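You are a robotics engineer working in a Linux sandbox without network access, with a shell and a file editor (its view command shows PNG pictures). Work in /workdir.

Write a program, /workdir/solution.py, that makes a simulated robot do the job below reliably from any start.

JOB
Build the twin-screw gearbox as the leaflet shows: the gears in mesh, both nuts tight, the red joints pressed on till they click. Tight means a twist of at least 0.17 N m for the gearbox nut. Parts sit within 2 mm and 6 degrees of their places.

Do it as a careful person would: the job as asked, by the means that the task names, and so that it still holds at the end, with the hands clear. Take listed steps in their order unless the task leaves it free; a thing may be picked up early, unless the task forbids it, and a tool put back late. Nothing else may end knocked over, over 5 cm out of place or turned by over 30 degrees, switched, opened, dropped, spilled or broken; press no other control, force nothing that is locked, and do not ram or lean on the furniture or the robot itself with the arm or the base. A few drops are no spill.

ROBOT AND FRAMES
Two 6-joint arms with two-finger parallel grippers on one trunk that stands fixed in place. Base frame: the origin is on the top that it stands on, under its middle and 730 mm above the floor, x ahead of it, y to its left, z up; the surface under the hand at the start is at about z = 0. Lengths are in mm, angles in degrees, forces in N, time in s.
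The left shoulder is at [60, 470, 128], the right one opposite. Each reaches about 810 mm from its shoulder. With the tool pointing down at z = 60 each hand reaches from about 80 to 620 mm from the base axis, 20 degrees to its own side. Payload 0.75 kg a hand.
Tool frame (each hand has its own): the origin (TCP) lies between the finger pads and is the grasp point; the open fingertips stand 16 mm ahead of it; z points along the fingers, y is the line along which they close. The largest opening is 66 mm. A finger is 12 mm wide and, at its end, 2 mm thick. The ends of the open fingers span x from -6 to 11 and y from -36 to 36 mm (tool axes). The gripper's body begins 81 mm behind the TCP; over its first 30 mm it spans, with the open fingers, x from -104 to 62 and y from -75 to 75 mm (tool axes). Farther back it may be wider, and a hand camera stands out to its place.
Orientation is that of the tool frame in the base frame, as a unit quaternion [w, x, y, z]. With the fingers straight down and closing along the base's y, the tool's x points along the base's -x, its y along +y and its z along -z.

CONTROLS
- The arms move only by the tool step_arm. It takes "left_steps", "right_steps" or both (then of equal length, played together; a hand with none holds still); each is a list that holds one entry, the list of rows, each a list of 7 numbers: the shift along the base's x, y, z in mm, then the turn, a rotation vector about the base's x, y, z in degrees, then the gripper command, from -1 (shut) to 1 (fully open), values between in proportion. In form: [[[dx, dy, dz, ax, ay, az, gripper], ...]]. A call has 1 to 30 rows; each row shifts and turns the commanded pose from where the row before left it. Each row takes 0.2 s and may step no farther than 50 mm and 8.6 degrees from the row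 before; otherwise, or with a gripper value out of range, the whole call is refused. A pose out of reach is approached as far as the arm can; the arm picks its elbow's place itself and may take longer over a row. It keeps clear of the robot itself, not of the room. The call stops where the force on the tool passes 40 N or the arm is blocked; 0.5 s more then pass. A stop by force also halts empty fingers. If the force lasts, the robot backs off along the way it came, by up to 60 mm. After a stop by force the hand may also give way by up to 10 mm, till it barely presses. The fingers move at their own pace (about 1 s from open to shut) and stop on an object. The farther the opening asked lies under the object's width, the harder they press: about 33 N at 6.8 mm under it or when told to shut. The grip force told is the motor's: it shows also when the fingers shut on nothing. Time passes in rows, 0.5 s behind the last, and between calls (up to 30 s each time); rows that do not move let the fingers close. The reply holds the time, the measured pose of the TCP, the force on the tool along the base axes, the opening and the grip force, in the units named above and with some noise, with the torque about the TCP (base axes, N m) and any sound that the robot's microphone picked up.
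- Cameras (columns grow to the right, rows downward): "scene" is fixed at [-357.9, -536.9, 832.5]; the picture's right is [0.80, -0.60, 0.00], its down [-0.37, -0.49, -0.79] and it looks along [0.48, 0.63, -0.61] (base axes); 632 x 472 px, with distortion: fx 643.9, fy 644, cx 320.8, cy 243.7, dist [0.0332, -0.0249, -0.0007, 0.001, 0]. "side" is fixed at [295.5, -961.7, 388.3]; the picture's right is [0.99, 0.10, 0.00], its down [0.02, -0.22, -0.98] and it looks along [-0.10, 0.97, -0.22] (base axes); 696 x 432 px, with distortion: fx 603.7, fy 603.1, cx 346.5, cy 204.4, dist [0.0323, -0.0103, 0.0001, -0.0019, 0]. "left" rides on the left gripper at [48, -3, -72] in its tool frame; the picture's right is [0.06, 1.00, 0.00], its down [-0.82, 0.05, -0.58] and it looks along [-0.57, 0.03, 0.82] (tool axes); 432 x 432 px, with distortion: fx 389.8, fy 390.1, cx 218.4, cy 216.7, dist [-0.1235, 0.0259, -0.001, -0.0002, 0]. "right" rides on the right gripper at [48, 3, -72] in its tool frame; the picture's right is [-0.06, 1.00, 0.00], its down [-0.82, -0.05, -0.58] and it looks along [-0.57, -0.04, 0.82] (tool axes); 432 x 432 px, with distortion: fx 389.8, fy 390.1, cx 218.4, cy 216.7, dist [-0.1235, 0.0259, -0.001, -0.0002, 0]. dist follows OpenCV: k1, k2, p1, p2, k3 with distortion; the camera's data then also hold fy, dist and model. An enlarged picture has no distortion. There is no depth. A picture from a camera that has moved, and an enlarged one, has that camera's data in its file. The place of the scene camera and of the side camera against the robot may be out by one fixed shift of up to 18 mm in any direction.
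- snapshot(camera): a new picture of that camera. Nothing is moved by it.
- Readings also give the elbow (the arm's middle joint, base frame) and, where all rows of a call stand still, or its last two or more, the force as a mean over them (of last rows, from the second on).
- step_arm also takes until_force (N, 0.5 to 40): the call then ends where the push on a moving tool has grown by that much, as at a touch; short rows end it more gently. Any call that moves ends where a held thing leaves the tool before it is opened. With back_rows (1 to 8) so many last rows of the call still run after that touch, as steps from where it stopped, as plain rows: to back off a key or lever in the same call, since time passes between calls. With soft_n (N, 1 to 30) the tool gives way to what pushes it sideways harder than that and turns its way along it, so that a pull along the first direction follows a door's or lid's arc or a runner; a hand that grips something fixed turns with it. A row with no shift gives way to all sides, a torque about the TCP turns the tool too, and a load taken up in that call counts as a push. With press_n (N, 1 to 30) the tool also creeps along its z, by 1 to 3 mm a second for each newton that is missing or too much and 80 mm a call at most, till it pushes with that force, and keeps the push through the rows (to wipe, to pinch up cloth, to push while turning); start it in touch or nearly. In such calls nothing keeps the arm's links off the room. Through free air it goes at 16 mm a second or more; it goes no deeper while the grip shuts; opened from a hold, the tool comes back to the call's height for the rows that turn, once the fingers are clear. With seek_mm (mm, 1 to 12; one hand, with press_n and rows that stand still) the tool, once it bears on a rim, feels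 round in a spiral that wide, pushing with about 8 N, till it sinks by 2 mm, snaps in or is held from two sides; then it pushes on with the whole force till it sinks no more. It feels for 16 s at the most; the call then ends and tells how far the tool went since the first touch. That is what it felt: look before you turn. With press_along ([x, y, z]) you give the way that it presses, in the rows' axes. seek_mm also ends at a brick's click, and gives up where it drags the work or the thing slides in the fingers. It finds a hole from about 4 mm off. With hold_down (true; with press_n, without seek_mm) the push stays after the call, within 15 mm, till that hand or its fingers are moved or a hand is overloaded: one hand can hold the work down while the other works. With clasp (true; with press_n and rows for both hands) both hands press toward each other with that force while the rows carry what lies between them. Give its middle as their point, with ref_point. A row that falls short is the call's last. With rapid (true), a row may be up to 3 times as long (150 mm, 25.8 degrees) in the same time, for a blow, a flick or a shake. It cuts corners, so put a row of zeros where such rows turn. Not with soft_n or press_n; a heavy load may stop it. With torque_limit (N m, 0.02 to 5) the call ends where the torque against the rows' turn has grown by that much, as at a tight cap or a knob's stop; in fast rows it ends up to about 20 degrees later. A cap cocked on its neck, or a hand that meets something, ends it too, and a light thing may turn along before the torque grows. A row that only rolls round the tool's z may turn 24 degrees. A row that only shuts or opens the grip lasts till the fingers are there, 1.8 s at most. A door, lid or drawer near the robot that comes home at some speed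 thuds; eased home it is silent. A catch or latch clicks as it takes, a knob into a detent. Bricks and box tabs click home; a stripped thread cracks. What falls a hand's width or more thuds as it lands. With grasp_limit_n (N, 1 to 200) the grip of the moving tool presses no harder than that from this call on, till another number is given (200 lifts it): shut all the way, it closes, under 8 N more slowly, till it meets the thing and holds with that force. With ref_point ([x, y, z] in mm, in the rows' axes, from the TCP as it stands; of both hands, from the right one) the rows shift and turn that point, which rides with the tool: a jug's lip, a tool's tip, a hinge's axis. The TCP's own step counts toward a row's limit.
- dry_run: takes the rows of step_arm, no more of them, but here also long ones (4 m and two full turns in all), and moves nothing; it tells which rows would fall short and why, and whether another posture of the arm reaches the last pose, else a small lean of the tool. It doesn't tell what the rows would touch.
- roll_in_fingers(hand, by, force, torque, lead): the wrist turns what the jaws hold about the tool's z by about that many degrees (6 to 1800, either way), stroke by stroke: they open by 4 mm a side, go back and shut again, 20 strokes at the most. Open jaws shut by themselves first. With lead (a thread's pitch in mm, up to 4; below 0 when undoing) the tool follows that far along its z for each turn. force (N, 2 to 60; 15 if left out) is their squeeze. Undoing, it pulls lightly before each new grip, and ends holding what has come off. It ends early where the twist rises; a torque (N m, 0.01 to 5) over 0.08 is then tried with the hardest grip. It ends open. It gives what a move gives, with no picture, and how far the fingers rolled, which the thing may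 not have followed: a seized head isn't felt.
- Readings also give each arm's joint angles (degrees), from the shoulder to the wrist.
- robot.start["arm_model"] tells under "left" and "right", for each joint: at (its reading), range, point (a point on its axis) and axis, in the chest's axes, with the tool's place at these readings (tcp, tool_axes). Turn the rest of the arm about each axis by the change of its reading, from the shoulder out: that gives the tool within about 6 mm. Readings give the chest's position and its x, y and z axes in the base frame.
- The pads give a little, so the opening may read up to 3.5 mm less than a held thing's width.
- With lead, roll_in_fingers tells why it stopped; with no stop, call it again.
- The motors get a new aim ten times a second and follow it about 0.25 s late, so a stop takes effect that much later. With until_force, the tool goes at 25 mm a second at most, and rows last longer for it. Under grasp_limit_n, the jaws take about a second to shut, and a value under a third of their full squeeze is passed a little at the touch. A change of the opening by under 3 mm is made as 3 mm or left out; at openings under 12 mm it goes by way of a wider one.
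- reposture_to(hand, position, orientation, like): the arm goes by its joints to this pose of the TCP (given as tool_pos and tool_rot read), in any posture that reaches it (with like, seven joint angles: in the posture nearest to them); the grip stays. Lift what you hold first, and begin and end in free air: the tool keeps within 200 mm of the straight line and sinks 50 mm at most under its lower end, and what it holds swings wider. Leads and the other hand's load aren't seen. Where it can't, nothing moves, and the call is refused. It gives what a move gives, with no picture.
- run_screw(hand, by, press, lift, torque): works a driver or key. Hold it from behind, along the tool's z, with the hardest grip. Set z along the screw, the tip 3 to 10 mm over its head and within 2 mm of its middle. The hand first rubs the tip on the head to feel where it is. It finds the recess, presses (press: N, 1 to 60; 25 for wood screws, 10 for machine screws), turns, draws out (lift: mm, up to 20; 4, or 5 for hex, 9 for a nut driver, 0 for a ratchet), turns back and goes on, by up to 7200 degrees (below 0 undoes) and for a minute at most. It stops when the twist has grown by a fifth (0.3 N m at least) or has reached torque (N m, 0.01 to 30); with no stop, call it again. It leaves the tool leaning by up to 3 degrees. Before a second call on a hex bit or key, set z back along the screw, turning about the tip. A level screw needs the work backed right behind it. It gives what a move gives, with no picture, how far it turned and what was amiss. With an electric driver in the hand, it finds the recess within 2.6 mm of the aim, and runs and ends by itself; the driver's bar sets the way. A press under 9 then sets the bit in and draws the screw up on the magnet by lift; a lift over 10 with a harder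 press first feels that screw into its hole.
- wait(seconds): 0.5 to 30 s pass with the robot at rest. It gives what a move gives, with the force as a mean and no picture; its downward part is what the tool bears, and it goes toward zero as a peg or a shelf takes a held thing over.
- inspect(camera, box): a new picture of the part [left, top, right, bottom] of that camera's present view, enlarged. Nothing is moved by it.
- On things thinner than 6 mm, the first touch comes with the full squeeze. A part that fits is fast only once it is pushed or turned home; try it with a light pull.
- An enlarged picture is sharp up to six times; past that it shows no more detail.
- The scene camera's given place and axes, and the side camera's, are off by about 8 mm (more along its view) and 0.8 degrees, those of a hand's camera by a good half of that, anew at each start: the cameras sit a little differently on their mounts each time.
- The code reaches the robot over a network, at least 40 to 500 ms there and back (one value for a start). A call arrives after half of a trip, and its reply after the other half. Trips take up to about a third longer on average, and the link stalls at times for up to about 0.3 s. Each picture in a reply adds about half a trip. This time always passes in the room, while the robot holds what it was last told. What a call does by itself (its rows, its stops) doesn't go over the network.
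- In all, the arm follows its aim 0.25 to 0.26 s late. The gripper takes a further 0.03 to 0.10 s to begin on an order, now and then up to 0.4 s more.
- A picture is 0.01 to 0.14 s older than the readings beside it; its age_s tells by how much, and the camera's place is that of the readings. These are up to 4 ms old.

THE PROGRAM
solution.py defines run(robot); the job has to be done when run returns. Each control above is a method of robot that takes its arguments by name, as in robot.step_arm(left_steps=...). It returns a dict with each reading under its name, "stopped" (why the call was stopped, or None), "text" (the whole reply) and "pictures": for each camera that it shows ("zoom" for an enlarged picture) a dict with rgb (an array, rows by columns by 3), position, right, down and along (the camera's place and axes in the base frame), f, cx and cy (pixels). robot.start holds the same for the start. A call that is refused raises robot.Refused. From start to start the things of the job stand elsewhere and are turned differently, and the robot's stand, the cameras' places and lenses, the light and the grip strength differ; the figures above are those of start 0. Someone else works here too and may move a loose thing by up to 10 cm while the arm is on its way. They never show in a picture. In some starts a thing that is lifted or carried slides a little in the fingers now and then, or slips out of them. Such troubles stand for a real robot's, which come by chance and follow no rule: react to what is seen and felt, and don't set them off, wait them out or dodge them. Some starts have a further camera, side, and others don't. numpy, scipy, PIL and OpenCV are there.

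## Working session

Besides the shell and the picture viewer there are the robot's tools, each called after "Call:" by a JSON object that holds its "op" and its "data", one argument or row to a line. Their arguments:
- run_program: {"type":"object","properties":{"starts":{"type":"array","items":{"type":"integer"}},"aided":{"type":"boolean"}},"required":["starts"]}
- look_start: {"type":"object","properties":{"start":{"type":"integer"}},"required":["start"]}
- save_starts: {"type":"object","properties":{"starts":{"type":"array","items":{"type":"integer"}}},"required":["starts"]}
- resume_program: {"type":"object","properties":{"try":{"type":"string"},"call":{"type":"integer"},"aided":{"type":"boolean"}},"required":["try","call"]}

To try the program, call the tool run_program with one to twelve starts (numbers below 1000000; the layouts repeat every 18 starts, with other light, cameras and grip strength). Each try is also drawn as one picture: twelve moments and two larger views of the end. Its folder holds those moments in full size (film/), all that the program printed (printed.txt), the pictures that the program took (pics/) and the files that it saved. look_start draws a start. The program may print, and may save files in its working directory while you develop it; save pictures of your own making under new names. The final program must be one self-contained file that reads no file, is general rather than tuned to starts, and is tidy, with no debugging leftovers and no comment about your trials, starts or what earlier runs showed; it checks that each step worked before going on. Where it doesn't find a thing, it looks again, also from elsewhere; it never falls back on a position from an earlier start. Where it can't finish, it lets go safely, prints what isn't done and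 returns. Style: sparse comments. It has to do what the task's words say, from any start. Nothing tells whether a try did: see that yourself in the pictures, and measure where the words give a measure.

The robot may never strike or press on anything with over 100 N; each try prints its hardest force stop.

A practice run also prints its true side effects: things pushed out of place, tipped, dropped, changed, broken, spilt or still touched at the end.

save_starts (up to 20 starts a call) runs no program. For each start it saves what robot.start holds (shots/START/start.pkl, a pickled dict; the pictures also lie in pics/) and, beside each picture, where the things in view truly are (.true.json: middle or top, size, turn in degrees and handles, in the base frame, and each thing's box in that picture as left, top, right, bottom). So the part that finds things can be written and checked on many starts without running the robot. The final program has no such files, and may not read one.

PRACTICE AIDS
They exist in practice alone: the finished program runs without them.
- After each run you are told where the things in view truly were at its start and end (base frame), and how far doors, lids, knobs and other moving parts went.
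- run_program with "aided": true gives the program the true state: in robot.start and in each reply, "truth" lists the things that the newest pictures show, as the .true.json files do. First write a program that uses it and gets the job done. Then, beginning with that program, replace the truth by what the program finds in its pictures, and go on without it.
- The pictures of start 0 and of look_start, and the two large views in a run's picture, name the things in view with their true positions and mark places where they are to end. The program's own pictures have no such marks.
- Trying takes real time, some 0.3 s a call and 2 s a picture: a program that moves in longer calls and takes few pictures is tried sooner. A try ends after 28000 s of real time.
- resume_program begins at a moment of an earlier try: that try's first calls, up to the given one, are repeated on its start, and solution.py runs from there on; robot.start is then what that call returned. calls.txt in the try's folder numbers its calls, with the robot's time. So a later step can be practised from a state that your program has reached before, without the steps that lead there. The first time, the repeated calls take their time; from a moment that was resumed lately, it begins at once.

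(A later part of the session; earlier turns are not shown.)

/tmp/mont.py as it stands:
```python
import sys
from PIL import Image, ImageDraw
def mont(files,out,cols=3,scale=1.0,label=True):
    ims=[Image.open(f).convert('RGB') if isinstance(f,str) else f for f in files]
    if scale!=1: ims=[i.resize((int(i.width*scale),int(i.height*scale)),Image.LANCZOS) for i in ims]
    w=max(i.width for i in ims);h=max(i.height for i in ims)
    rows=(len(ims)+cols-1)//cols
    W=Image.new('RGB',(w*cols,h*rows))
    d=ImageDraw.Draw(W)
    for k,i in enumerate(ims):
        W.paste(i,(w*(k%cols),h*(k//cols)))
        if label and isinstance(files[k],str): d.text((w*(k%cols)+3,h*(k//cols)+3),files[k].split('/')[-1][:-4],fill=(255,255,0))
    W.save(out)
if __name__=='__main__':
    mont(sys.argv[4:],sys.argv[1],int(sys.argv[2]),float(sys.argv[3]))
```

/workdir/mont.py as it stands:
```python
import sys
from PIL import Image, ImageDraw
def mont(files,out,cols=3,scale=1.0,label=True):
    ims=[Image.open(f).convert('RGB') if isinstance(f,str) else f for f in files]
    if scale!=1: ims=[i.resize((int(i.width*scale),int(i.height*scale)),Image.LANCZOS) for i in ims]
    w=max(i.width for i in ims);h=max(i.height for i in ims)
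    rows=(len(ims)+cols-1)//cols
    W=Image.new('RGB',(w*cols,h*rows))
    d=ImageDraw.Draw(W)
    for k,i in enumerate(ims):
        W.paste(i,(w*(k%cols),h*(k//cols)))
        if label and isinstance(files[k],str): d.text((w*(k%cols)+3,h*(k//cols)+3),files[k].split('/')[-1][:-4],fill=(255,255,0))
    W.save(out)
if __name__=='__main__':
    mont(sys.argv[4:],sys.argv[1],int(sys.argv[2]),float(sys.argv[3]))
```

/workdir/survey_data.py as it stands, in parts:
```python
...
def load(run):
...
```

```bash
cd /workdir && cat src/g_look.py src/c_shapes.py; cat dbg.py exp3.py exp9.py ck.sh mk.sh logs.py t_text.py
```

```text
# ---------------------------------------------------------------- finding things

SEARCH = GRID[::4, ::4].reshape(-1, 2)
SEARCH = np.pad(SEARCH[((SEARCH > (-130, -330)) & (SEARCH < (660, 720))).all(1)], ((0, 0), (0, 1)))
IN_REACH = ((SEARCH[:, :2] > (-60, -250)) & (SEARCH[:, :2] < (570, 610))).all(1)


def outline_box(T, kind, margin):
    corners = apply(T, kind.corners)
    return np.vstack([corners + margin * way for way in (*np.eye(3), *-np.eye(3))])


def stands(T):
    return abs(T[2, 2]) > 0.97


def fit_part(views, kind, start, modes, others=()):
    """The score and the pose of a part near a starting pose; its teeth may stand in any way."""
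    about, phases, found = apply(start, kind.middle), [0], []
    if 0 < kind.period < 90:
        modes, phases = np.c_[modes, spread(0, (0, 0, kind.period / 6), start)], (0, -1, 1)
    for phase in phases:
        T = start @ turn(Z, phase * kind.period / 3)
        seen = fit(views, [Body(kind.shape, T)], modes, others, about, tries=6)
        found.append((seen.score * (seen.count > 40), seen.motion @ T))
    score, T = max(found, key=lambda f: f[0])
    for along in range(-40, 41, 8) if kind is BAR and score > 0.35 else ():    # its long edges fit anywhere along it
        seen = fit(views, [Body(kind.shape, T @ shift(along, 0, 0))], spread((3, 0.5, 0.5), 0.4, T), others, tries=0)
        found.append((seen.score * (seen.count > 40) - 0.01, seen.motion @ T @ shift(along, 0, 0)))
    return max(found, key=lambda f: f[0])


def has_colour(view, kind, T, others):
    """Whether the picture has the part's colour where the part would show."""
    points, tint = apply(T, (kind.corners + kind.middle) / 2), colours(view.rgb)
    pixels = view.project(points)
    u, v = pixels[view.inside(pixels) & ~view.hidden(points, others + view.fingers)].astype(int).T
    if tint is None or not len(u):
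        return len(u) > 0
    return norm((np.median(tint[v, u], 0) - kind.tint) * TINT_SCALE) < 0.22 + 0.2 * norm(kind.tint[:2])


class Finder(Planner):
    """Calibrates the arms on the base, and finds the loose parts with the hands' cameras."""

    def __init__(self, robot):
        super().__init__(Scene())
        self.left, self.right = self.arms = [Arm(robot, name) for name in ('left', 'right')]
        self.working, self.outlooks = self.right, []
        self.unseen = np.ones(len(SEARCH))

    def go(self, arm, posture):
        """Takes an arm to a posture once the other one is out of its way."""
        if self.working is not arm:
            self.park(self.working)
            self.working = arm
        self.travel(arm, posture)

    def covered(self, arm, q):
        camera = arm.chain(q)[0] @ arm.mount
        ahead = apply(inv(camera), SEARCH)
        inside = (abs(ahead[:, :2]) < ahead[:, 2:] * (0.38, 0.5)).all(1) & (ahead[:, 2] < 560)
        to_base = inv(self.scene.base)
        inside[inside] = ~BASE.hides(apply(to_base, SEARCH[inside]), apply(to_base, camera[:3, 3]), 8)
        return inside

    def sight_base(self, arm, view):
        centre = apply(self.scene.base, (0, 0, PLATE))
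        seen = fit([view], self.scene.assembly(), arm.doubt(centre), about=centre, tries=24)
        if seen.score > 0.55 and seen.count > 80:
            arm.learn(seen, centre)
            return True
        return False

    def glance(self, arm):
        """Takes a whole picture and notes what it shows."""
        picture = arm.picture()
        view = arm.view(picture, arm.q, arm.width)
        if self.sight_base(arm, view):
            view = arm.view(picture, arm.q, arm.width)
        self.scene.take_in(view)
        self.unseen[self.covered(arm, arm.q)] *= 0.1

    def first_sight(self, arm):
        """Looks down on the table till the arm's camera shows the base."""
        mounted, place = False, None
        for target in ((290, 130, 0), (290, 20, 0), (260, 240, 0), (380, 130, 0), (200, 80, 0), (300, -90, 0)):
            if self.scene.base is not None:
                target = self.scene.base[:3, 3] - 100 * Y
            best = self.viewpoint(arm, np.array(target), 430, place)
            if best:
                self.go(arm, best.posture)
                place = apply(arm.tool, arm.mount[:3, 3])
                mounted = mounted or arm.find_mount()
                found = mounted and find_base(arm.look())
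                if found:
                    return found
        raise Failed(f'the {arm.name} camera does not show the base')

    def calibrate(self, arm):
        seen, guess = self.first_sight(arm)
        found, scene = seen.motion @ guess, self.scene
        if scene.base is None:
            scene.base = shift(*found[:2, 3], 0) @ turn(Z, heading(found[:3, 0]))
        found = found @ turn(Z, 180 * (found[:3, 0] @ scene.base[:3, 0] < 0))
        arm.learn(seen._replace(motion=found @ inv(scene.base)), apply(found, (0, 0, 45)))
        centre, shots = apply(scene.base, (0, 0, PLATE)), []
        for yaw, tilt, distance in ((0, 0, 260), (-50, 10, 220), (-110, -5, 210), (-20, -20, 230), (30, 15, 210), (70, -10, 230), (120, 5, 220)):
            turns = [(more, tool_turn(heading(centre - arm.shoulder) + yaw, tilt - more)) for more in (0, 15, 30)]
            best = self.best_posture(arm, [(more / 8, self.aimed(arm, centre, distance, T), None) for more, T in turns], 30)
            if best and best.cost < 8:
                self.go(arm, best.posture)
                shots.append((arm.picture(), arm.q, arm.width))
                self.sight_base(arm, arm.view(*shots[-1]))
        if arm is self.left:
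            scene.base = arm.anchor() @ scene.base
        for x, y, yaw, tilt in itertools.product(range(-40, 600, 100), range(-260, 660, 100), (0, 90, 180, 270), (25, 0)):
            target = np.array([x, y, 0])
            q = arm.joints_for(self.aimed(arm, target, 400, tool_turn(heading(target - arm.shoulder) + yaw, tilt)))
            if q is not None and q[1] > -32 and q[2] > 25 and abs(q[5]) < 125:
                self.outlooks.append((arm, q, self.covered(arm, q) * (1 if tilt else 0.7)))
        return shots

    def explore(self, interest, least):
        """Looks from where most of the interesting places that are not yet seen come into view."""
        def gain(outlook):
            arm, q, covered = outlook
            return covered @ (interest * self.unseen) * (1 if arm is self.working else 0.3) / (1 + abs(q - arm.q).max() / 400)
        for outlook in sorted(self.outlooks, key=gain, reverse=True):
            arm, q, covered = outlook
            if covered @ (interest * self.unseen) > least and self.room(arm, [q])[0] > 15:
                self.outlooks = [other for other in self.outlooks if other is not outlook]
                self.go(arm, q)
                self.glance(arm)
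                return True
        return False

    def survey(self):
        shots = [(arm, shot) for arm in self.arms for shot in self.calibrate(arm)]
        while self.explore(IN_REACH, 45):
            pass
        for arm, shot in shots:
            self.scene.take_in(arm.view(*shot))

    def refit(self, view, kind, start, mm, degrees):
        """Fits a part that rests on the table."""
        modes = spread((mm, mm, 2), (2.5, 2.5, degrees) if kind is BAR else (1, 1, 0 if stands(start) else degrees))
        if not stands(start):
            modes = np.c_[modes, spread(0, 3, start)[:, :2]]
        return fit_part([view], kind, start, modes, self.scene.assembly())

    def examine(self, arm, part):
        """Finds in a close picture how the part rests; returns whether it is there."""
        kind, best = part.kind, (0, None)
        view = arm.look(part.place + box_corners((-1, -1, 0), (1, 1, 1)) * (kind.extent + 8, kind.extent + 8, kind.height))
        for rest in kind.rests:
            if best[0] > 0.55 and not stands(rest):
                continue
            for yaw in [0] if stands(rest) and kind is not BAR else range(0, 180 if kind.two_way else 360, 20):
                found = self.refit(view, kind, shift(part.place) @ turn(Z, yaw) @ rest, 6 + kind.radius / 4, 9)
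                best = max(best, found, key=lambda f: f[0])
        if best[0] < (0.45 if part.merit > 0.5 else 0.52) or not has_colour(view, kind, best[1], self.scene.assembly()):
            return False
        self.scene.confirm(part, best[1])
        return True

    def arm_for(self, place):
        return self.left if norm((place - self.left.shoulder)[:2]) < max(620, norm((place - self.right.shoulder)[:2])) else self.right

    def look_at(self, target, distance, avoid=None, best_tilt=30):
        """Has a glance at a place on the table; returns the arm that took it, if one could."""
        first = self.arm_for(target)
        for arm in sorted(self.arms, key=lambda arm: arm is not first):
            best = self.viewpoint(arm, target, distance, avoid, best_tilt)
            if best:
                self.go(arm, best.posture)
                self.glance(arm)
                return arm
        return None

    def locate(self, part):
        """Has a close look at a part, if need be from two sides; returns whether it is there."""
        eye = None
        for _ in range(2):
            arm = self.look_at(part.place, 330 if part.kind is BAR else 220, eye, 30 if part.kind is BAR else 0)
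            if part not in self.scene.parts:
                return False
            if arm and self.examine(arm, part):
                return True
            eye = arm and apply(arm.tool, arm.mount[:3, 3])
        self.scene.parts.remove(part)
        return False

    def find(self, kind, near):
        """A loose part of that kind with its pose; the search spreads from a place where one may be."""
        self.unseen[:] = 1
        for _ in range(24):
            parts = [part for part in self.scene.parts if part.kind is kind]
            part = max(parts, key=lambda part: min(part.merit, 0.6) - norm(part.place - near) / 3000 - part.troubles / 12, default=None)
            interest = np.exp(-0.5 * (np.linalg.norm(SEARCH - near, axis=1) / 110) ** 2) + 0.02 + 0.03 * IN_REACH
            if part and (part.merit > 0.5 or interest @ self.unseen < 0.4 * interest.sum()):
                if self.locate(part):
                    return part
                near = part.place if part.merit > 0.5 else near
            elif not self.explore(interest, 0):
                break
        raise Failed(f'no {kind.name} was found')


# ---------------------------------------------------------------- the shapes of things

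TIP, PAD = 16.0, 4.0    # the fingertips' z and their middle's x in the tool frame
PLATE, HOLES, PINS, STUDS = 74.0, 42.0, 10.5, 84.0


def finger_section(side, back):
    return [(x, side * y, TIP - back) for x in (PAD + 5.05 + 0.204 * back, PAD - 5.05 - 0.32 * back)
            for y in (0.078 * back, 1.5 + 0.42 * back)]


def finger_shape(side):
    tip, root = finger_section(side, 0), finger_section(side, 70)
    return Shape(lines=[(tip[0], tip[2]), (tip[0], tip[1]), *zip(tip[:3], root)], blocks=[tip + root])


def rectangle(x, y, z, corner):
    return [((s * x, corner - y, z), (s * x, y - corner, z)) for s in (-1, 1)] + \
           [((corner - x, s * y, z), (x - corner, s * y, z)) for s in (-1, 1)]


def base_shape():
    rings, rods = [], []
    blocks = [box_corners((-26, -98, PLATE - 6), (26, 98, PLATE)), box_corners((-40, -108, 0), (40, 108, 8))]
    for s in (-1, 1):
        rings += [(0, s * HOLES, PLATE, 6.5, 0), (0, s * PINS, 81.4, 5.5, 0), (0, s * PINS, 99, 2.2, 0),
                  (0, s * STUDS, 122.2, 1.9, 0), (0, s * STUDS, PLATE, 2.8, 0)]
        rods += [(0, s * PINS, PLATE, 81.4, 5.5), (0, s * PINS, 81.4, 98.3, 2.85), (0, s * STUDS, PLATE, 121.4, 2.8)]
        blocks.append(box_corners((-22, s * 78, 8), (22, s * 95, PLATE - 6)))
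    return Shape(rectangle(26, 98, PLATE, 4) + rectangle(40, 108, 8, 4), rings, rods, [(0, 0, 20, PLATE - 6, 16)], blocks)


def teeth(count, z, flank):
    """The outline of a gear's face; a flank is a list of (radius, half thickness) from root to tip."""
    tooth = [(r, -t, z) for r, t in flank] + [(r, t, z) for r, t in flank[::-1]]
    lines = [line for line in itertools.pairwise(tooth) if norm(np.subtract(*line)) > 0.1]
    return [apply(turn(Z, 360 * k / count), line) for k in range(count) for line in lines]


def turned(rods, rings, drums=(), lines=()):
    """A round part from its rods and drums (z0, z1, radius) and its rings (z, radius, depth under the face)."""
    return Shape(lines, *([(0, 0, *item) for item in items] for items in (rings, rods, drums)))


def bar_shape():
    holes = [(s * x, 0, 8, r, 0) for s in (-1, 1) for x, r in ((HOLES, 6.25), (STUDS, 3.6))]
    return Shape(rectangle(97, 13, 7.8, 5) + rectangle(97, 13, 0.2, 5), holes, blocks=[box_corners((-97, -13, 0.2), (97, 13, 7.8))])


def lying(height, lean=90):
    return shift(0, 0, height) @ turn(Y, lean)


class Kind:
    """A kind of part. Its frame lies in its lower end as built in, with z up.

    tint and area tell it from others; rests are the ways it can lie on the table, the likeliest first;
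    the fingers hold it at z = grip, where it is `width` wide; its looks repeat after `period` degrees.
    """

    def __init__(self, name, shape, size, tint, area, rests, grip, width, period=0, two_way=False):
        self.name, self.shape, self.tint, self.area = name, shape, np.array(tint), area
        self.grip, self.width, self.period, self.two_way = grip, width, period, two_way
        self.radius, self.height = size
        self.toothless = Shape((), shape.rings, shape.rods, shape.drums) if 0 < period < 90 else shape
        self.middle, self.extent = np.array([0, 0, self.height / 2]), max(self.radius, self.height / 2)
        self.rests = [shift(*-apply(rest, self.middle)[:2], 0) @ rest for rest in rests]
        rims = [(r * np.cos(a), r * np.sin(a), z) for _, _, z0, z1, r in shape.drums for z in (z0, z1) for a in np.arange(8) * 45 * RAD]
        self.corners = np.array(rims or [(x, y, z) for x in np.linspace(-97, 97, 9) for y in (-13, 13) for z in (0, 8)])


FINGERS = {side: finger_shape(side) for side in (-1, 1)}
BASE = base_shape()
UPRIGHT = np.eye(4)
BUSH = Kind(
    'bush', turned([(0.6, 7.3, 5.97), (7.3, 14.7, 8.5)], [(0.6, 5.97, 0), (7.3, 8.5, 0), (14.7, 8.5, 0), (15, 4, 0), (14.2, 3.2, 0.8),
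                                                         (0, 4, 0), (0.8, 3.2, -0.8)]),
    (8.5, 15), (0.46, -0.34, -0.3), 350, [UPRIGHT, lying(15, 180), lying(8.5)], 12, 17)
LARGE_GEAR = Kind(
    'large gear', turned([(1, 14, 3), (24, 31.4, 7), (32, 63, 3)], [(1, 3, 0), (24, 7, 0), (31.4, 7, 0), (32, 6.4, 0), (63, 3, 0), (64, 2, 0)],
                         [(14, 24, 20.8)], teeth(28, 24, [(19.05, 1.35), (20.85, 0.91), (22.3, 0.3)]) + teeth(28, 14, [(21, 0.9), (22.3, 0.3)])),
    (22.3, 64), (0.19, 0.07, 0.25), 1700, [UPRIGHT, lying(1.6, 36), lying(44, 121)], 46, 6, 360 / 28)
SMALL_GEAR = Kind(
    'small gear', turned([], [(11, 3.96, 0), (10.2, 3.16, 0.8), (11, 8.65, 0), (0, 3.96, 0)], [(0, 11, 10.5)],
                         teeth(14, 11, [(8.65, 1), (10.5, 0.86), (11.88, 0.28)]) + teeth(14, 0, [(10.7, 0.86), (11.88, 0.28)])),
    (11.9, 11), (0.23, -0.21, -0.1), 490, [UPRIGHT, lying(11.7)], 6.5, 23.3, 360 / 14, True)
SLEEVE = Kind(
    'sleeve', turned([(0.2, 27.7, 7.47)], [(0, 7.47, 0), (27.7, 7.47, 0), (28.1, 4.15, 0), (27.2, 3.33, 0.9), (0, 4.15, 0)]),
    (7.5, 28), (0.09, 0.10, -1.24), 340, [UPRIGHT, lying(7.5)], 18, 15, 0, True)
BAR = Kind('bar', bar_shape(), (97, 8), (-0.25, 0.66, -0.4), 5000, [shift(0, 0, 13), UPRIGHT], 4, 26, 180, True)
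NUT = Kind(
    'nut', turned([(0, 4, 7)], [(0, 7, 0), (13, 3.3, 0), (0, 3.3, 0)], [(4, 13, 12.1)],
                  [line for z in (4, 13) for line in teeth(30, z, [(12.03, 1.26), (12.6, 0)])]),
    (12.5, 13), (0.15, 0.15, 0.2), 560, [UPRIGHT, lying(13, 180), lying(12.4)], 8, 25, 12)
JOINT = Kind(
    'joint', turned([(0.3, 14.5, 7.5), (16, 19, 4.3), (20.5, 29, 7.5)],
                    [(0, 4, 0), (0.8, 3.16, -0.8), (0.3, 7.5, 0), (12, 7.5, 0), (16, 6, 0), (19, 6, 0), (29, 7.5, 0), (30, 6.5, 0)],
                    [(14.5, 16, 6), (19, 20.5, 6), (29, 30, 6.5)]),
    (7.5, 30), (0.96, 0.02, -0.75), 650, [lying(7.5), UPRIGHT, lying(30, 180)], 24.5, 15)
KINDS, GEARS = [BUSH, LARGE_GEAR, SMALL_GEAR, SLEEVE, BAR, NUT, JOINT], [LARGE_GEAR, SMALL_GEAR]
OTHER_TINTS = np.array([(0.33, -0.17, 0.05), (0.37, -0.05, -1.05)])    # wood, brown plugs
TINT_SCALE = np.array([1, 1, 0.2], np.float32)



# ======== development wrapper
import pickle, sys, time, traceback, os, io, base64, zlib
np.set_printoptions(precision=2, suppress=True, linewidth=200)
FITS, MOVES, TEXTS, _fit, _send = [], [], [], fit, Arm.send
def _who(n=2):
    f = sys._getframe(n); out = []
    while f and len(out) < 3 and f.f_code.co_name != 'run':
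        if f.f_code.co_name[0] != '<': out.append(f.f_code.co_name)
        f = f.f_back
    return '<'.join(out)
def _names():
    return {id(BASE): 'base', **{id(k.toothless): k.name + '-' for k in KINDS}, **{id(k.shape): k.name for k in KINDS}, **{id(s): 'finger' for s in FINGERS.values()}}
PICS = {}
def fit(views, bodies, modes, others=(), about=None, tries=8):
    r = _fit(views, bodies, modes, others, about, tries)
    N = _names(); pack = lambda bs, M=np.eye(4): [(N.get(id(s), '?'), M @ T) for s, T in bs]
    for v in views:
        if not hasattr(v, 'n'):
            v.n = len(PICS); PICS[v.n] = dict(jpg=cv2.imencode('.png', v.rgb)[1], f=v.f, c=v.centre, camera=v.camera, fingers=[T for _, T in v.fingers], call=CALLS[0])
    FITS.append(dict(who=_who(), views=[v.n for v in views], bodies=pack(bodies, r.motion), start=pack(bodies), others=pack(others), score=r.score, count=r.count, modes=modes, about=about))
    return r
def _dsend(self, commands, stride=36, **o):
    q0, c0 = self.q, self.command
    r = _send(self, commands, stride, **o)
    MOVES.append(dict(arm=self.name, who=_who(), q0=q0, c0=c0, commands=commands, q=self.q, stopped=r, force=self.force, o=o, call=CALLS[0], bearing=self.bearing(self.q)))
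    return r
Arm.send = _dsend
CALLS = [0]
class Counting:
    def __init__(self, robot): self._r = robot; self.start = robot.start; self.Refused = robot.Refused; self.clock = 0
    def __getattr__(self, n):
        def call(**k):
            CALLS[0] += 1
            r = getattr(self._r, n)(**k); self.clock = r.get("clock", self.clock)
            TEXTS.append((CALLS[0], n, {a: b for a, b in k.items() if 'steps' not in a}, r['text']))
            extra = {a: r[a] for a in r if 'sound' in a or 'heard' in a}
            if extra or r.get('stopped'): say('   !', n, r.get('stopped'), extra)
            return r
        return call
SAY = open('say.txt', 'w')
def say(*a): print('[%d]' % CALLS[0], *[round(float(x), 2) if isinstance(x, (float, np.floating)) else x for x in a], flush=True, file=SAY)
class _P(pickle.Pickler):
    def persistent_id(s, o):
        if isinstance(o, Kind): return 'K' + o.name
        if isinstance(o, Counting): return 'robot'
        if isinstance(o, type) and o.__name__ in globals() and globals()[o.__name__] is o: return 'C' + o.__name__
    def reducer_override(s, o):
        if type(o).__name__ in ('Builder', 'Arm', 'Scene', 'Part', 'Linkage'): return object.__new__, (type(o),), o.__dict__
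        return NotImplemented
K = [0]
def checkpoint(B, k, step=None):
    if k == 'fin':
        if step.kind not in STOPS: return
        k = K[0] + .5
    else: K[0] = k
    B.scene.gaps = {}
    f = io.BytesIO()
    for a in B.arms: a.reply = None; a.lens = {**a.lens, 'rgb': np.zeros_like(a.lens['rgb'])}
    _P(f).dump((B, k, CALLS[0])); open('ck_%04.1f_%d.pkl' % (k, CALLS[0]), 'wb').write(zlib.compress(f.getvalue()))
def restore(robot, blob):
    class U(pickle.Unpickler):
        def persistent_load(s, p): return robot if p == 'robot' else globals()[p[1:]] if p[0] == 'C' else {k.name: k for k in KINDS}[p[1:]]
    B, k, CALLS[0] = U(io.BytesIO(zlib.decompress(base64.b64decode(blob)))).load()
    B.mishaps = []
    for a in B.arms: a.sense = np.sign(a.linkage.axes[5] @ a.linkage.tool[:3, 2])
    return B, k
_main = experiment if 'experiment' in globals() else run
EXTRA = {}
def run(robot):
    robot = Counting(robot)
    try: _main(robot)
    except BaseException: traceback.print_exc(limit=-2, file=sys.stdout)
    pickle.dump(dict(fits=FITS, moves=MOVES, pics=PICS, texts=TEXTS, **EXTRA), open('log.pkl', 'wb'))
    print('calls', CALLS[0], 'clock', robot.clock, 'cpu %.0f' % time.process_time())


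_run = run
def experiment(robot):
    if 'BLOB' not in globals(): return _run(robot)
    B,k0=restore(robot,BLOB)
    for k,step in list(enumerate(leaflet()))[int(k0):]:
        checkpoint(B,k)
        B.persist(B.build,step)
    B.persist(B.finish)


def experiment(robot):
    B,k0=restore(robot,BLOB)
    a=B.working=B.left
    a.read(robot.start); a.command=a.q; a.grip=opening_command(35)
    B.scene.parts=[p for p in B.scene.parts if p.kind is not BAR]
    B.recover()
    B.clue=np.array([325,85,0.]); B.look_at(B.clue,330)
    for k,step in list(enumerate(leaflet()))[int(k0):]:
        checkpoint(B,k)
        B.persist(B.build,step)
    B.persist(B.finish)
#!/bin/sh
# ck.sh RUN NAME : append a checkpoint to solution.py
f=$(ls runs/$1/ck_$2.pkl | head -1); echo $f
echo "BLOB='$(base64 -w0 $f)'" >> solution.py; wc -c solution.py
#!/bin/sh
cat src/*.py "$@" > solution.py
python3 -c "import ast;ast.parse(open('solution.py').read())"
from dev import *
SH={'base':BASE,**{k.name+'-':k.toothless for k in KINDS},**{k.name:k.shape for k in KINDS}}
class Log:
    def __init__(s,run):
        s.d=pickle.load(open(glob.glob(f'/workdir/runs/{run}/log.pkl')[0],'rb'));s.fits=s.d['fits'];s.moves=s.d['moves'];s.c={}
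    def view(s,n):
        if n not in s.c:
            p=s.d['pics'][n];s.c[n]=View(dict(rgb=cv2.imdecode(p['jpg'],1),f=p['f'],cx=p['c'][0],cy=p['c'][1]),p['camera'],[Body(f,T) for f,T in zip(FINGERS.values(),p['fingers'])]);s.c[n].n=n
        return s.c[n]
    def bodies(s,bs): return [Body(SH[n],T) for n,T in bs if n in SH]
    def call(s,f): return s.d['pics'][f['views'][0]]['call']
    def draw(s,f,scale=1,k=0,im=None,col=(255,0,255)):
        return overlay(s.view(f['views'][k]),s.bodies(f['bodies']),s.bodies(f['others']),scale,'' if im else '%d %s %s %.2f n%d'%(s.d['pics'][f['views'][k]]['call'],f['who'][:22],f['bodies'][0][0],f['score'],f['count']),col,im)
    def best(s,test=lambda f:True):
        b={}
        for f in s.fits:
            key=(tuple(f['views']),f['bodies'][0][0])
            if test(f) and (key not in b or f['score']>b[key]['score']): b[key]=f
        return list(b.values())
    def calls(s,lo,hi,scale=1):
        ims={}
        for f in s.best():
            for k,n in enumerate(f['views']):
                if lo<=s.d['pics'][n]['call']<=hi:
                    ims[n]=s.draw(f,scale,k,ims.get(n),(0,255,255) if n in ims else (255,0,255))
        return [ims[n] for n in sorted(ims)]
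def sheet(ims,cols=4,out='/tmp/m.png',scale=1):
    ims=[np.array(i) for i in ims];h=max(i.shape[0] for i in ims);w=max(i.shape[1] for i in ims)
    ims=[np.pad(i,((0,h-i.shape[0]),(0,w-i.shape[1]),(0,0))) for i in ims]
    cols=min(cols,len(ims))
    while len(ims)%cols: ims.append(ims[0]*0)
    M=Image.fromarray(np.vstack([np.hstack(ims[i:i+cols]) for i in range(0,len(ims),cols)]))
    (M if scale==1 else M.resize((int(M.width*scale),int(M.height*scale)),Image.LANCZOS)).save(out)
if __name__=='__main__':
    a=sys.argv;sheet(Log(a[1]).calls(int(a[2]),int(a[3])),int(a[4]) if len(a)>4 else 4,scale=float(a[5]) if len(a)>5 else 1)
import pickle,sys,glob
d=pickle.load(open(glob.glob(f'runs/{sys.argv[1]}/log.pkl')[0],'rb'))
for c,n,k,t in d['texts']:
    if int(sys.argv[2])<=c<=int(sys.argv[3]):
        keep=[l for l in t.split('\n') if not l.startswith(('right_','chest','left_elbow','left_tool_rot'))]
        print(c,n,k,' | '.join(keep))
```

```bash
cd /workdir && ls runs | tail -12; cat /tmp/t_p.py; R=$(ls -d runs/025*6 | head -3); echo $R; for r in $R; do grep -n -i -E "nut|rolled|grip|cinch|FAILED|!" $r/say.txt | tail -80; done
```

```text
023_start5
023_start6
023_start7
023_start8
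023_start9
024_start2
025_start14
025_start15
025_start17
025_start6
025_start7
025_start9
import sys; sys.path.insert(0,'/workdir')
from logs import *
run,lo,hi=sys.argv[1],int(sys.argv[2]),int(sys.argv[3])
L=Log(run);B=load_ck(run+'/'+sys.argv[4]);print(run)
for m in L.moves:
    if lo<=m['call']<=hi:
        a=getattr(B,m['arm']);T=a.chain(m['q'])[0]
        print(m['call'],m['arm'][0],m['who'][:18],'tilt %.0f'%tilt_of(T),'q',m['q'],'cmd-bearing',m['commands'][-1]-m['bearing'],'tip',apply(inv(B.scene.base)@T,(0,0,TIP)),m['force'])
import re
for c,n,o,t in L.d['texts']:
    if lo<=c<=hi and n=='step_arm': print(c,o,[x.strip() for x in t.split('\n') if x.startswith(sys.argv[5]) and re.search('pos|force|torque|width',x)])
print(getattr(B,sys.argv[5]).errors.reshape(4,6))
runs/025_start6
123:[207] FAILED the small gear does not show in the fingers
205:[303] nut [ 267.91 -161.04    0.  ] [0. 0. 1.] right direct 1.01 0.0 lean 0.0 [ 56.77  11.36 112.4    2.17  52.33  42.64]
223:[328]   grip [-0.41 -1.14 -0.39 -0.04  0.06  0.09] 23.1 32.9
224:[330]   rolled 5.24 154.31 [ 0.05  2.46 11.73] [ 6.4 10.2  9.9] -0.04 23.1
225:[338]   grip [-2.43  2.31 -0.26  0.14  0.21  0.08] 13.6 33.5
226:[338] FAILED the fingers missed the nut
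232:[348] nut [231.44 201.18   0.  ] [ 0. -0.  1.] left MOVE 8.55 0.0 lean 0.0 [ 57.34   3.91 123.24  -1.02  53.91  81.08]
238:[365] nut [211.09 -30.79   0.  ] [0. 0. 1.] right direct 1.01 0.0 lean 0.0 [71.69 26.73 88.26  2.21 61.04 27.35]
249:[384]    ! step_arm stopped in row 2 (right hand): it sank and bears again, or is held from two sides; the commanded pose is now the measured one {}
254:[385] FAILED the right arm does not reach
257:[398] nut [212.16 -30.16   0.  ] [ 0. -0.  1.] right direct 1.59 0.0 lean 0.0 [ 71.57  27.13  87.55   2.38  61.76 109.63]
275:[429]   grip [ 1.04  0.21 -2.84  0.08  0.08 -0.04] 23.1 33.1
276:[431]   rolled 5.24 154.78 [0.72 0.22 2.31] [-1.9 -5.5  5.3] 0.01 23.1
277:[438]   grip [-0.36 -1.23 -0.6  -0.49  0.03  0.14] 22.8 33.0
278:[440]   rolled 4.38 154.34 [ 0.44 -1.19  3.33] [ -7.3 -12.8  -0.7] 0.02 22.8
279:[449]   grip [ 0.48 -0.44 -0.29 -0.03  0.04 -0.26] 23.1 33.2
280:[451]   rolled 3.52 154.46 [ 0.63 -0.17  3.34] [-0.1 -1.7  0.1] 0.01 22.8
281:[459]   grip [ 0.76 -0.21  0.96  0.04 -0.15  0.55] 23.1 33.3
282:[461]   rolled 2.66 155.17 [0.62 0.22 3.88] [-0.6 -1.8 -4.8] 0.01 23.1
283:[468]   grip [ 0.52 -0.54 -1.74 -0.1  -0.09  0.03] 23.5 33.0
284:[470]   rolled 1.8 154.66 [ 0.74 -0.28 -0.  ] [ -6.5 -10.8   0.6] 0.03 23.5
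285:[478]   grip [-0.08 -0.71 -0.74 -0.24 -0.02  0.1 ] 23.5 32.6
286:[480]   rolled 0.94 154.18 [ 0.59 -0.78  0.39] [6.2 9.1 0. ] 0.01 23.5
287:[489]   grip [-0.29 -1.01  2.13  0.05  0.2  -0.09] 23.5 33.8
288:[490]   rolled 0.6 -32.09 [0.4  0.77 2.71] [2.5 3.4 3.4] 0.06 23.5
289:[491]   rolled 0.38 45.88 [1.16 0.29 2.51] [-4.2 -8.2  1.4] 0.05 23.5
290:[492]   rolled 0.17 123.84 [ 0.97 -1.    2.19] [-2.9 -6.5  0.5] -0.01 23.5
291:[493]   rolled 0.08 154.92 [ 0.57 -1.08  2.12] [-0.9 -1.2  3.8] 0.05 23.5
292:[501]   grip [ 0.54 -0.17 -1.1   0.05 -0.17 -0.43] 23.1 32.9
293:[502]    ! step_arm stopped in row 10 (right hand): the torque grew by the amount asked; the commanded pose is now the measured one {}
294:[502]   rolled 0.01 -128.68 [ 0.36 -0.27 -1.27] [1.6 3.4 2.2] -0.05 23.1
295:[508]   grip [-0.04 -0.95 -0.24 -0.27  0.11  0.09] 23.1 32.8
296:[509]    ! step_arm stopped in row 8 (right hand): the torque grew by the amount asked; the commanded pose is now the measured one {}
297:[509]   cinch 0.27 True 16.79 -0.06 [-0.84 -0.73 -0.03] [2.3 3.3 2.6] 23.1
298:[516]   grip [-0.07 -0.99  0.89 -0.06  0.18 -0.38] 22.8 33.2
299:[517]    ! step_arm stopped in row 9 (right hand): the torque grew by the amount asked; the commanded pose is now the measured one {}
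300:[517]   cinch 0.27 True 18.36 -0.18 [-0.94 -0.93  1.07] [1.5 4.  3.1] 23.1
303:[579] FAILED no nut was found
304:[630] FAILED no nut was found
305:[684] FAILED no nut was found
306:[738] FAILED no nut was found
307:[794] FAILED no nut was found
308:[854] FAILED no nut was found
309:[863] FAILED no nut was found
```

```bash
cd /workdir && python3 /tmp/t_p.py 025_start6 320 338 'ck_09.5*' right | cut -c1-260; python3 - <<'E'
import pickle,glob
d=pickle.load(open('runs/025_start6/log.pkl','rb'))
for c,n,k,t in d['texts']:
    if c in (329,330): print(c,n,k,t)
E
```

```text
025_start6
321 r follow<move_to<let tilt 0 q [ 58.4   33.96  51.98   2.43  89.53 -28.48] cmd-bearing [ 0.02  0.7   0.09 -0.11 -0.22  0.21] tip [ -0.51 -82.61 149.92] [ -7.3 -10.9  -4.5]
323 r follow<travel<go tilt 0 q [ 58.3   34.06  53.66   2.43  87.84 -27.52] cmd-bearing [-0.16  0.6   0.12  0.19  0.3  -0.22] tip [  0.55 -82.6  140.24] [0.5 2.5 2.7]
326 r follow<grip<run_do tilt 1 q [  58.33   34.29   55.15    2.14   86.59 -154.79] cmd-bearing [-0.16  0.31 -1.18  0.38  1.14 -0.33] tip [  0.77 -84.82 130.4 ] [4.3 5.1 1. ]
327 r follow<move_to<gri tilt 0 q [  58.38   34.28   56.88    2.63   85.06 -154.93] cmd-bearing [ 0.13  0.83 -0.05  0.06  0.1   0.33] tip [ -1.58 -84.3  121.38] [ 6.8 10.5  1.7]
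330 r roll<run_down tilt 1 q [ 58.17  33.93  56.34   3.42  85.   154.31] cmd-bearing [ 0.34  0.96  1.37 -0.7  -0.59  0.71] tip [ -0.69 -81.86 127.41] [ 6.4 10.2  9.9]
331 r relax<release<run_ tilt 2 q [ 58.15  33.81  55.84   3.66  85.57 153.83] cmd-bearing [ 0.02  0.12  0.51 -0.24 -0.58  0.48] tip [ -1.43 -81.73 131.15] [-3.3 -5.  -4.8]
334 r follow<grip<run_do tilt 1 q [  58.24   33.94   56.01    3.83   85.21 -155.02] cmd-bearing [-0.14 -0.01  0.09  0.19  0.24 -0.1 ] tip [ -2.89 -80.3  129.12] [ 3.   6.9 -0.9]
335 r follow<move_to<gri tilt 1 q [  58.2    33.92   56.38    3.01   85.14 -155.  ] cmd-bearing [ 0.32  1.2   0.61 -0.52 -0.14  0.27] tip [ -0.51 -83.06 127.32] [1.8 4.2 0.5]
336 r follow<move_to<gri tilt 1 q [  58.27   34.     56.77    2.49   85.12 -154.92] cmd-bearing [ 0.25  1.12  0.22  0.   -0.12  0.19] tip [ -0.12 -84.93 124.51] [0.  0.1 1.8]
337 r follow<move_to<gri tilt 0 q [  58.44   34.54   56.61    2.61   85.22 -154.87] cmd-bearing [ 0.07  0.57 -0.22  0.08 -0.23  0.14] tip [ -1.79 -83.74 120.42] [ -7.3 -10.7  -3.9]
320 {} ['right_tool_pos: [331.6, -12.4, 140.8]', 'right_contact_force: [3.1, 5.0, 0.8]', 'right_mean force: [0.9, 1.37, -0.12]', 'right_ft_torque: [-0.15, 0.15, 0.01]', 'right_gripper_width: 35.4', 'right_finger_force: 0.0']
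321 {} ['right_tool_pos: [331.4, -12.3, 165.9]', 'right_contact_force: [-7.3, -10.9, -4.5]', 'right_mean force: [-7.11, -11.4, -4.4]', 'right_ft_torque: [0.13, -0.17, -0.04]', 'right_gripper_width: 35.4', 'right_finger_force: 0.0']
323 {} ['right_tool_pos: [332.5, -12.3, 156.2]', 'right_contact_force: [0.5, 2.5, 2.7]', 'right_mean force: [1.48, 2.61, 3.45]', 'right_ft_torque: [-0.19, 0.04, 0.03]', 'right_gripper_width: 35.4', 'right_finger_force: 0.0']
326 {} ['right_tool_pos: [332.9, -13.3, 146.2]', 'right_contact_force: [4.3, 5.1, 1.0]', 'right_mean force: [4.19, 7.43, 0.75]', 'right_ft_torque: [-0.03, -0.06, -0.03]', 'right_gripper_width: 35.4', 'right_finger_force: 0.1']
327 {} ['right_tool_pos: [330.7, -12.8, 137.2]', 'right_contact_force: [6.8, 10.5, 1.7]', 'right_mean force: [7.07, 11.07, 2.64]', 'right_ft_torque: [-0.24, 0.06, 0.03]', 'right_gripper_width: 35.4', 'right_finger_force: 0.1']
328 {} ['right_tool_pos: [330.7, -13.5, 137.2]', 'right_contact_force: [0.2, 0.5, 0.4]', 'right_mean force: [3.22, 4.82, 1.02]', 'right_ft_torque: [0.18, -0.1, 0.0]', 'right_gripper_width: 23.1', 'right_finger_force: 32.9']
329 {'torque_limit': 0.15} ['right_tool_pos: [328.1, -12.1, 143.1]', 'right_contact_force: [-7.9, -11.5, -1.5]', 'right_ft_torque: [0.05, -0.13, -0.01]', 'right_gripper_width: 23.1', 'right_finger_force: 33.2']
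330 {'torque_limit': 0.15} ['right_tool_pos: [331.2, -10.6, 143.6]', 'right_contact_force: [6.4, 10.2, 9.9]', 'right_mean force: [6.13, 9.19, 9.58]', 'right_ft_torque: [-0.2, 0.19, -0.04]', 'right_gripper_width: 23.1', 'right_finger_force: 32.8']
331 {} ['right_tool_pos: [330.5, -10.5, 147.4]', 'right_contact_force: [-3.3, -5.0, -4.8]', 'right_mean force: [-2.42, -3.62, -3.5]', 'right_ft_torque: [0.07, -0.14, 0.02]', 'right_gripper_width: 23.1', 'right_finger_force: 33.6']
332 {} ['right_tool_pos: [330.7, -10.4, 148.3]', 'right_contact_force: [-3.1, -4.4, -4.2]', 'right_mean force: [-3.31, -4.84, -4.14]', 'right_ft_torque: [0.1, -0.16, 0.01]', 'right_gripper_width: 36.0', 'right_finger_force: 0.0']
333 {} ['right_tool_pos: [330.4, -9.6, 156.0]', 'right_contact_force: [3.0, 3.8, 1.3]', 'right_ft_torque: [-0.03, 0.09, 0.0]', 'right_gripper_width: 36.0', 'right_finger_force: 0.1']
334 {} ['right_tool_pos: [329.6, -9.2, 145.4]', 'right_contact_force: [3.0, 6.9, -0.9]', 'right_mean force: [5.67, 9.8, 0.4]', 'right_ft_torque: [-0.02, -0.04, 0.01]', 'right_gripper_width: 36.0', 'right_finger_force: 0.1']
335 {} ['right_tool_pos: [331.8, -11.8, 143.4]', 'right_contact_force: [1.8, 4.2, 0.5]', 'right_mean force: [2.87, 5.46, 2.06]', 'right_ft_torque: [0.16, 0.01, -0.02]', 'right_gripper_width: 36.0', 'right_finger_force: 0.0']
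336 {} ['right_tool_pos: [332.1, -13.5, 140.4]', 'right_contact_force: [0.0, 0.1, 1.8]', 'right_mean force: [1.17, 1.71, 3.2]', 'right_ft_torque: [0.07, 0.07, -0.02]', 'right_gripper_width: 36.0', 'right_finger_force: 0.0']
337 {} ['right_tool_pos: [330.5, -12.2, 136.2]', 'right_contact_force: [-7.3, -10.7, -3.9]', 'right_mean force: [-6.69, -11.19, -3.36]', 'right_ft_torque: [0.09, -0.16, -0.03]', 'right_gripper_width: 36.0', 'right_finger_force: 0.0']
338 {} ['right_tool_pos: [328.7, -10.1, 136.5]', 'right_contact_force: [-4.9, -6.1, 0.7]', 'right_mean force: [-4.41, -6.75, -0.12]', 'right_ft_torque: [0.15, -0.12, -0.05]', 'right_gripper_width: 13.6', 'right_finger_force: 33.5']
[[ 5.87  1.65  0.31 -0.03  0.13  0.07]
 [ 0.02 -0.07 -0.23 -2.68  3.98  2.68]
 [ 0.   -0.01 -0.1  -0.84 -0.36 -0.  ]
 [-0.64  0.19 -0.11 -0.21  0.3   0.05]]
329 step_arm {'torque_limit': 0.15} clock: 659.7
left_tool_pos: [297.6, 411.8, 320.0]
left_tool_rot: [-0.004, 0.137, 0.99, 0.009]
left_contact_force: [0.2, 0.7, 0.3]
left_ft_torque: [0.03, -0.01, 0.01]
left_gripper_width: 36.0
left_finger_force: 0.0
left_joint angles: [14.6, -18.8, 0.0, 91.7, -1.0, 107.8, -1.6]
left_elbow: [21.1, 480.1, 431.1]
right_tool_pos: [328.1, -12.1, 143.1]
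right_tool_rot: [-0.005, -0.064, 0.997, 0.035]
right_contact_force: [-7.9, -11.5, -1.5]
right_ft_torque: [0.05, -0.13, -0.01]
right_gripper_width: 23.1
right_finger_force: 33.2
right_joint angles: [58.6, 34.8, 0.0, 54.9, 2.8, 87.4, 51.2]
right_elbow: [175.0, -281.8, 340.0]
right joints allow a turn about the tool's z of: [120.0, -220.0]
chest position: [0.0, 0.1, 128.0]
chest axes: [[1.0, 0.0, 0.0], [0.0, 1.0, 0.0], [0.0, 0.0, 1.0]]
330 step_arm {'torque_limit': 0.15} clock: 664.1
left_tool_pos: [297.6, 411.8, 320.0]
left_tool_rot: [-0.004, 0.137, 0.99, 0.009]
left_contact_force: [0.4, -0.3, 0.3]
left_mean force: [0.13, -0.52, 0.01]
left_ft_torque: [0.01, 0.03, 0.0]
left_gripper_width: 36.0
left_finger_force: 0.0
left_joint angles: [14.6, -18.8, 0.0, 91.7, -1.0, 107.8, -1.6]
left_elbow: [21.1, 480.1, 431.1]
right_tool_pos: [331.2, -10.6, 143.6]
right_tool_rot: [-0.04, 0.744, 0.666, 0.031]
right_contact_force: [6.4, 10.2, 9.9]
right_mean force: [6.13, 9.19, 9.58]
right_ft_torque: [-0.2, 0.19, -0.04]
right_gripper_width: 23.1
right_finger_force: 32.8
right_joint angles: [58.2, 33.9, 0.0, 56.5, 3.4, 84.9, 154.3]
right_elbow: [174.0, -286.1, 344.0]
right joints allow a turn about the tool's z of: [20.0, -330.0]
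chest position: [0.0, 0.1, 128.0]
chest axes: [[1.0, 0.0, 0.0001], [0.0, 1.0, 0.0], [-0.0001, 0.0, 1.0]]
```

```bash
cd /workdir; cat t_bias.py; cat dev.py
```

```text
from logs import *
rows=[]
for run in sys.argv[1:]:
    L=Log(run);B=load_ck(run+'/ck_*')
    ev=[(m['call'],1,m) for m in L.moves]+[(c,0,(o,t)) for c,n,o,t in L.d['texts'] if 'press_n' in o or 'until_force' in o]
    ev.sort(key=lambda e:e[:2])
    for arm in B.arms:
        C=None;cur=None;reset=None
        ch=lambda q:arm.linkage.chain(q)[0]
        def start(kind,q,c):
            global cur,C
            C=ch(q);cur=dict(run=run,arm=arm.name[0],call=c,kind=kind,sag=difference(ch(arm.bearing(q)),ch(q)),off=[]);rows.append(cur)
        for c,k,m in ev:
            if k==0:
                o,t=m
                if 'now the measured one' in t:
                    if '('+arm.name+' hand)' in t: reset='touch' if 'until_force' in o else 'seek'
                else: cur=None
                continue
            if m['arm']!=arm.name: continue
            if reset: start(reset,m['q0'],c);reset=None
            if m['stopped']=='out of reach': cur=None;continue
            if m['stopped']: start(m['stopped'].split(':')[1][:22],m['q'],c);continue
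            if cur is None: continue
            A,Bb=ch(m['c0']),ch(m['commands'][-1])
            C=pose(Bb[:3,:3]@A[:3,:3].T@C[:3,:3],C[:3,3]+Bb[:3,3]-A[:3,3])
            if m['who'].startswith('follow') and len(cur['off'])<12:
                cur['off'].append(difference(ch(m['bearing']+np.sign(m['q']-m['q0'])*(abs(m['q']-m['q0'])>.05)*DEAD_BAND),C))
for r in sorted(rows,key=lambda r:r['kind']):
    if len(r['off'])>4: print(r['kind'],r['run'],r['arm'],r['call'],'sag',r['sag'].round(1),'off',np.median(r['off'],0).round(1))
import glob,pickle,os,sys,json,__main__
for _f in sorted(glob.glob('/workdir/src/*.py')): exec(compile(open(_f).read(),_f,'exec'))
from PIL import Image
from mont import mont
np.set_printoptions(precision=2,suppress=True,linewidth=200)
def cam_pose(p):
    l,_,r=np.linalg.svd(np.c_[p['right'],p['down'],p['along']]);return pose(l@r,p['position'])
def tool_pose(r,h):
    w,x,y,z=r[h+'_tool_rot'];return pose(Rotation.from_quat([x,y,z,w]).as_matrix(),r[h+'_tool_pos'])
def undist(p,k=.92):
    if 'dist' not in p: return p
    K=np.array([[p['f'],0,p['cx']],[0,p['fy'],p['cy']],[0,0,1]]);N=np.array([[p['f']*k,0,p['cx']],[0,p['f']*k,p['cy']],[0,0,1]])
    m=cv2.initUndistortRectifyMap(K,p['dist'],None,N,p['rgb'].shape[1::-1],cv2.CV_32FC1)
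    q={a:b for a,b in p.items() if a!='dist'};q['f']=p['f']*k;q['rgb']=cv2.remap(p['rgb'],*m,cv2.INTER_CUBIC,borderMode=cv2.BORDER_REPLICATE);return q
def overlay(v,bodies,others=(),s=1,text='',col=(255,0,255),im=None):
    im=cv2.resize(v.rgb,None,fx=s,fy=s,interpolation=cv2.INTER_CUBIC) if im is None else np.array(im)
    if bodies:
        P,_=v.outline(bodies,others)
        for u in ((v.project(P)+.5)*s-.5).round().astype(int): im[u[1],u[0]]=col
    if text: cv2.putText(im,text,(3,12),cv2.FONT_HERSHEY_SIMPLEX,.4,(255,255,0),1)
    return Image.fromarray(im)
def refine(make,p0,sd,cases,iters=6,sig=(3,2,1.4,1,1,.7)):
    Shape.frozen={}
    """cases: dicts views, T, modes, arg, others. make(p,arg)->list of Body in frame T. Joint LS of shape params and poses."""
    keys=list(sd);p=dict(p0);k=len(keys)
    for c in cases: c.setdefault('a',np.zeros(c['modes'].shape[1]))
    for s in sig:
        A=np.diag([1/sd[q]**2 for q in keys]);b=np.array([(p0[q]-p[q])/sd[q]**2 for q in keys]);keep=[];sc=[]
        for c in cases:
            T=moved(c['T'],c['modes']@c['a']);m=c['modes'].shape[1];H=np.zeros((k+m,k+m));g=np.zeros(k+m)
            B=lambda p:[Body(sh,T@t) for sh,t in make(p,c.get('arg'))]
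            for v in c['views']:
                P,Tn=v.outline(B(p),c.get('others',()))
                if len(P)<5: continue
                u,n,rate=v.linearise(P,Tn,T[:3,3]);off,w=v.match(u,n,s);sc.append(w.mean())
                cols=[]
                for q in keys:
                    e=sd[q]*.01;al=np.vstack([np.c_[apply(t,x[0]),x[1]@t[:3,:3].T] for sh,t in B({**p,q:p[q]+e}) for x in [sh.edges(apply(inv(t),v.camera[:3,3]),v.f/4)]])
                    d,i=cKDTree(np.c_[al[:,:3],al[:,3:]*3]).query(np.c_[P,Tn*3]);x=((v.project(al[i,:3])-u)*n).sum(1);cols.append(x/e*(abs(x)<1.5))
                J=np.c_[np.array(cols).T,np.einsum('ni,nij->nj',n,rate)@c['modes']]
                H+=(J.T*w)@J/(4*s*s);g+=(J.T*w)@off/(4*s*s)
            Hm=np.linalg.inv(H[k:,k:]+np.eye(m));gm=g[k:]-c['a']
            A+=H[:k,:k]-H[:k,k:]@Hm@H[k:,:k];b+=g[:k]-H[:k,k:]@Hm@gm;keep.append((Hm,gm,H[k:,:k]))
        d=np.linalg.solve(A,b)
        for q,x in zip(keys,d): p[q]+=x
        for c,(Hm,gm,C) in zip(cases,keep): c['a']=c['a']+Hm@(gm-C@d)
    for c in cases: c['fit']=moved(c['T'],c['modes']@c['a'])
    print({q:'%.3f+-%.3f'%(p[q],e) for q,e in zip(keys,np.sqrt(np.diag(np.linalg.inv(A))))},'score %.2f'%np.mean(sc))
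    return p
for _n in ("View","Body","Shape"): globals()[_n].__module__="dev"
def say(*a): print(*[round(float(x),2) if isinstance(x,(float,np.floating)) else x for x in a])
def checkpoint(*a): pass
def load_ck(pat):
    import io,zlib
    class U(pickle.Unpickler):
        def persistent_load(s,p): return None if p=='robot' else globals()[p[1:]] if p[0]=='C' else {k.name:k for k in KINDS}[p[1:]]
    return U(io.BytesIO(zlib.decompress(open(sorted(glob.glob('/workdir/runs/'+pat))[0],'rb').read()))).load()[0]
```

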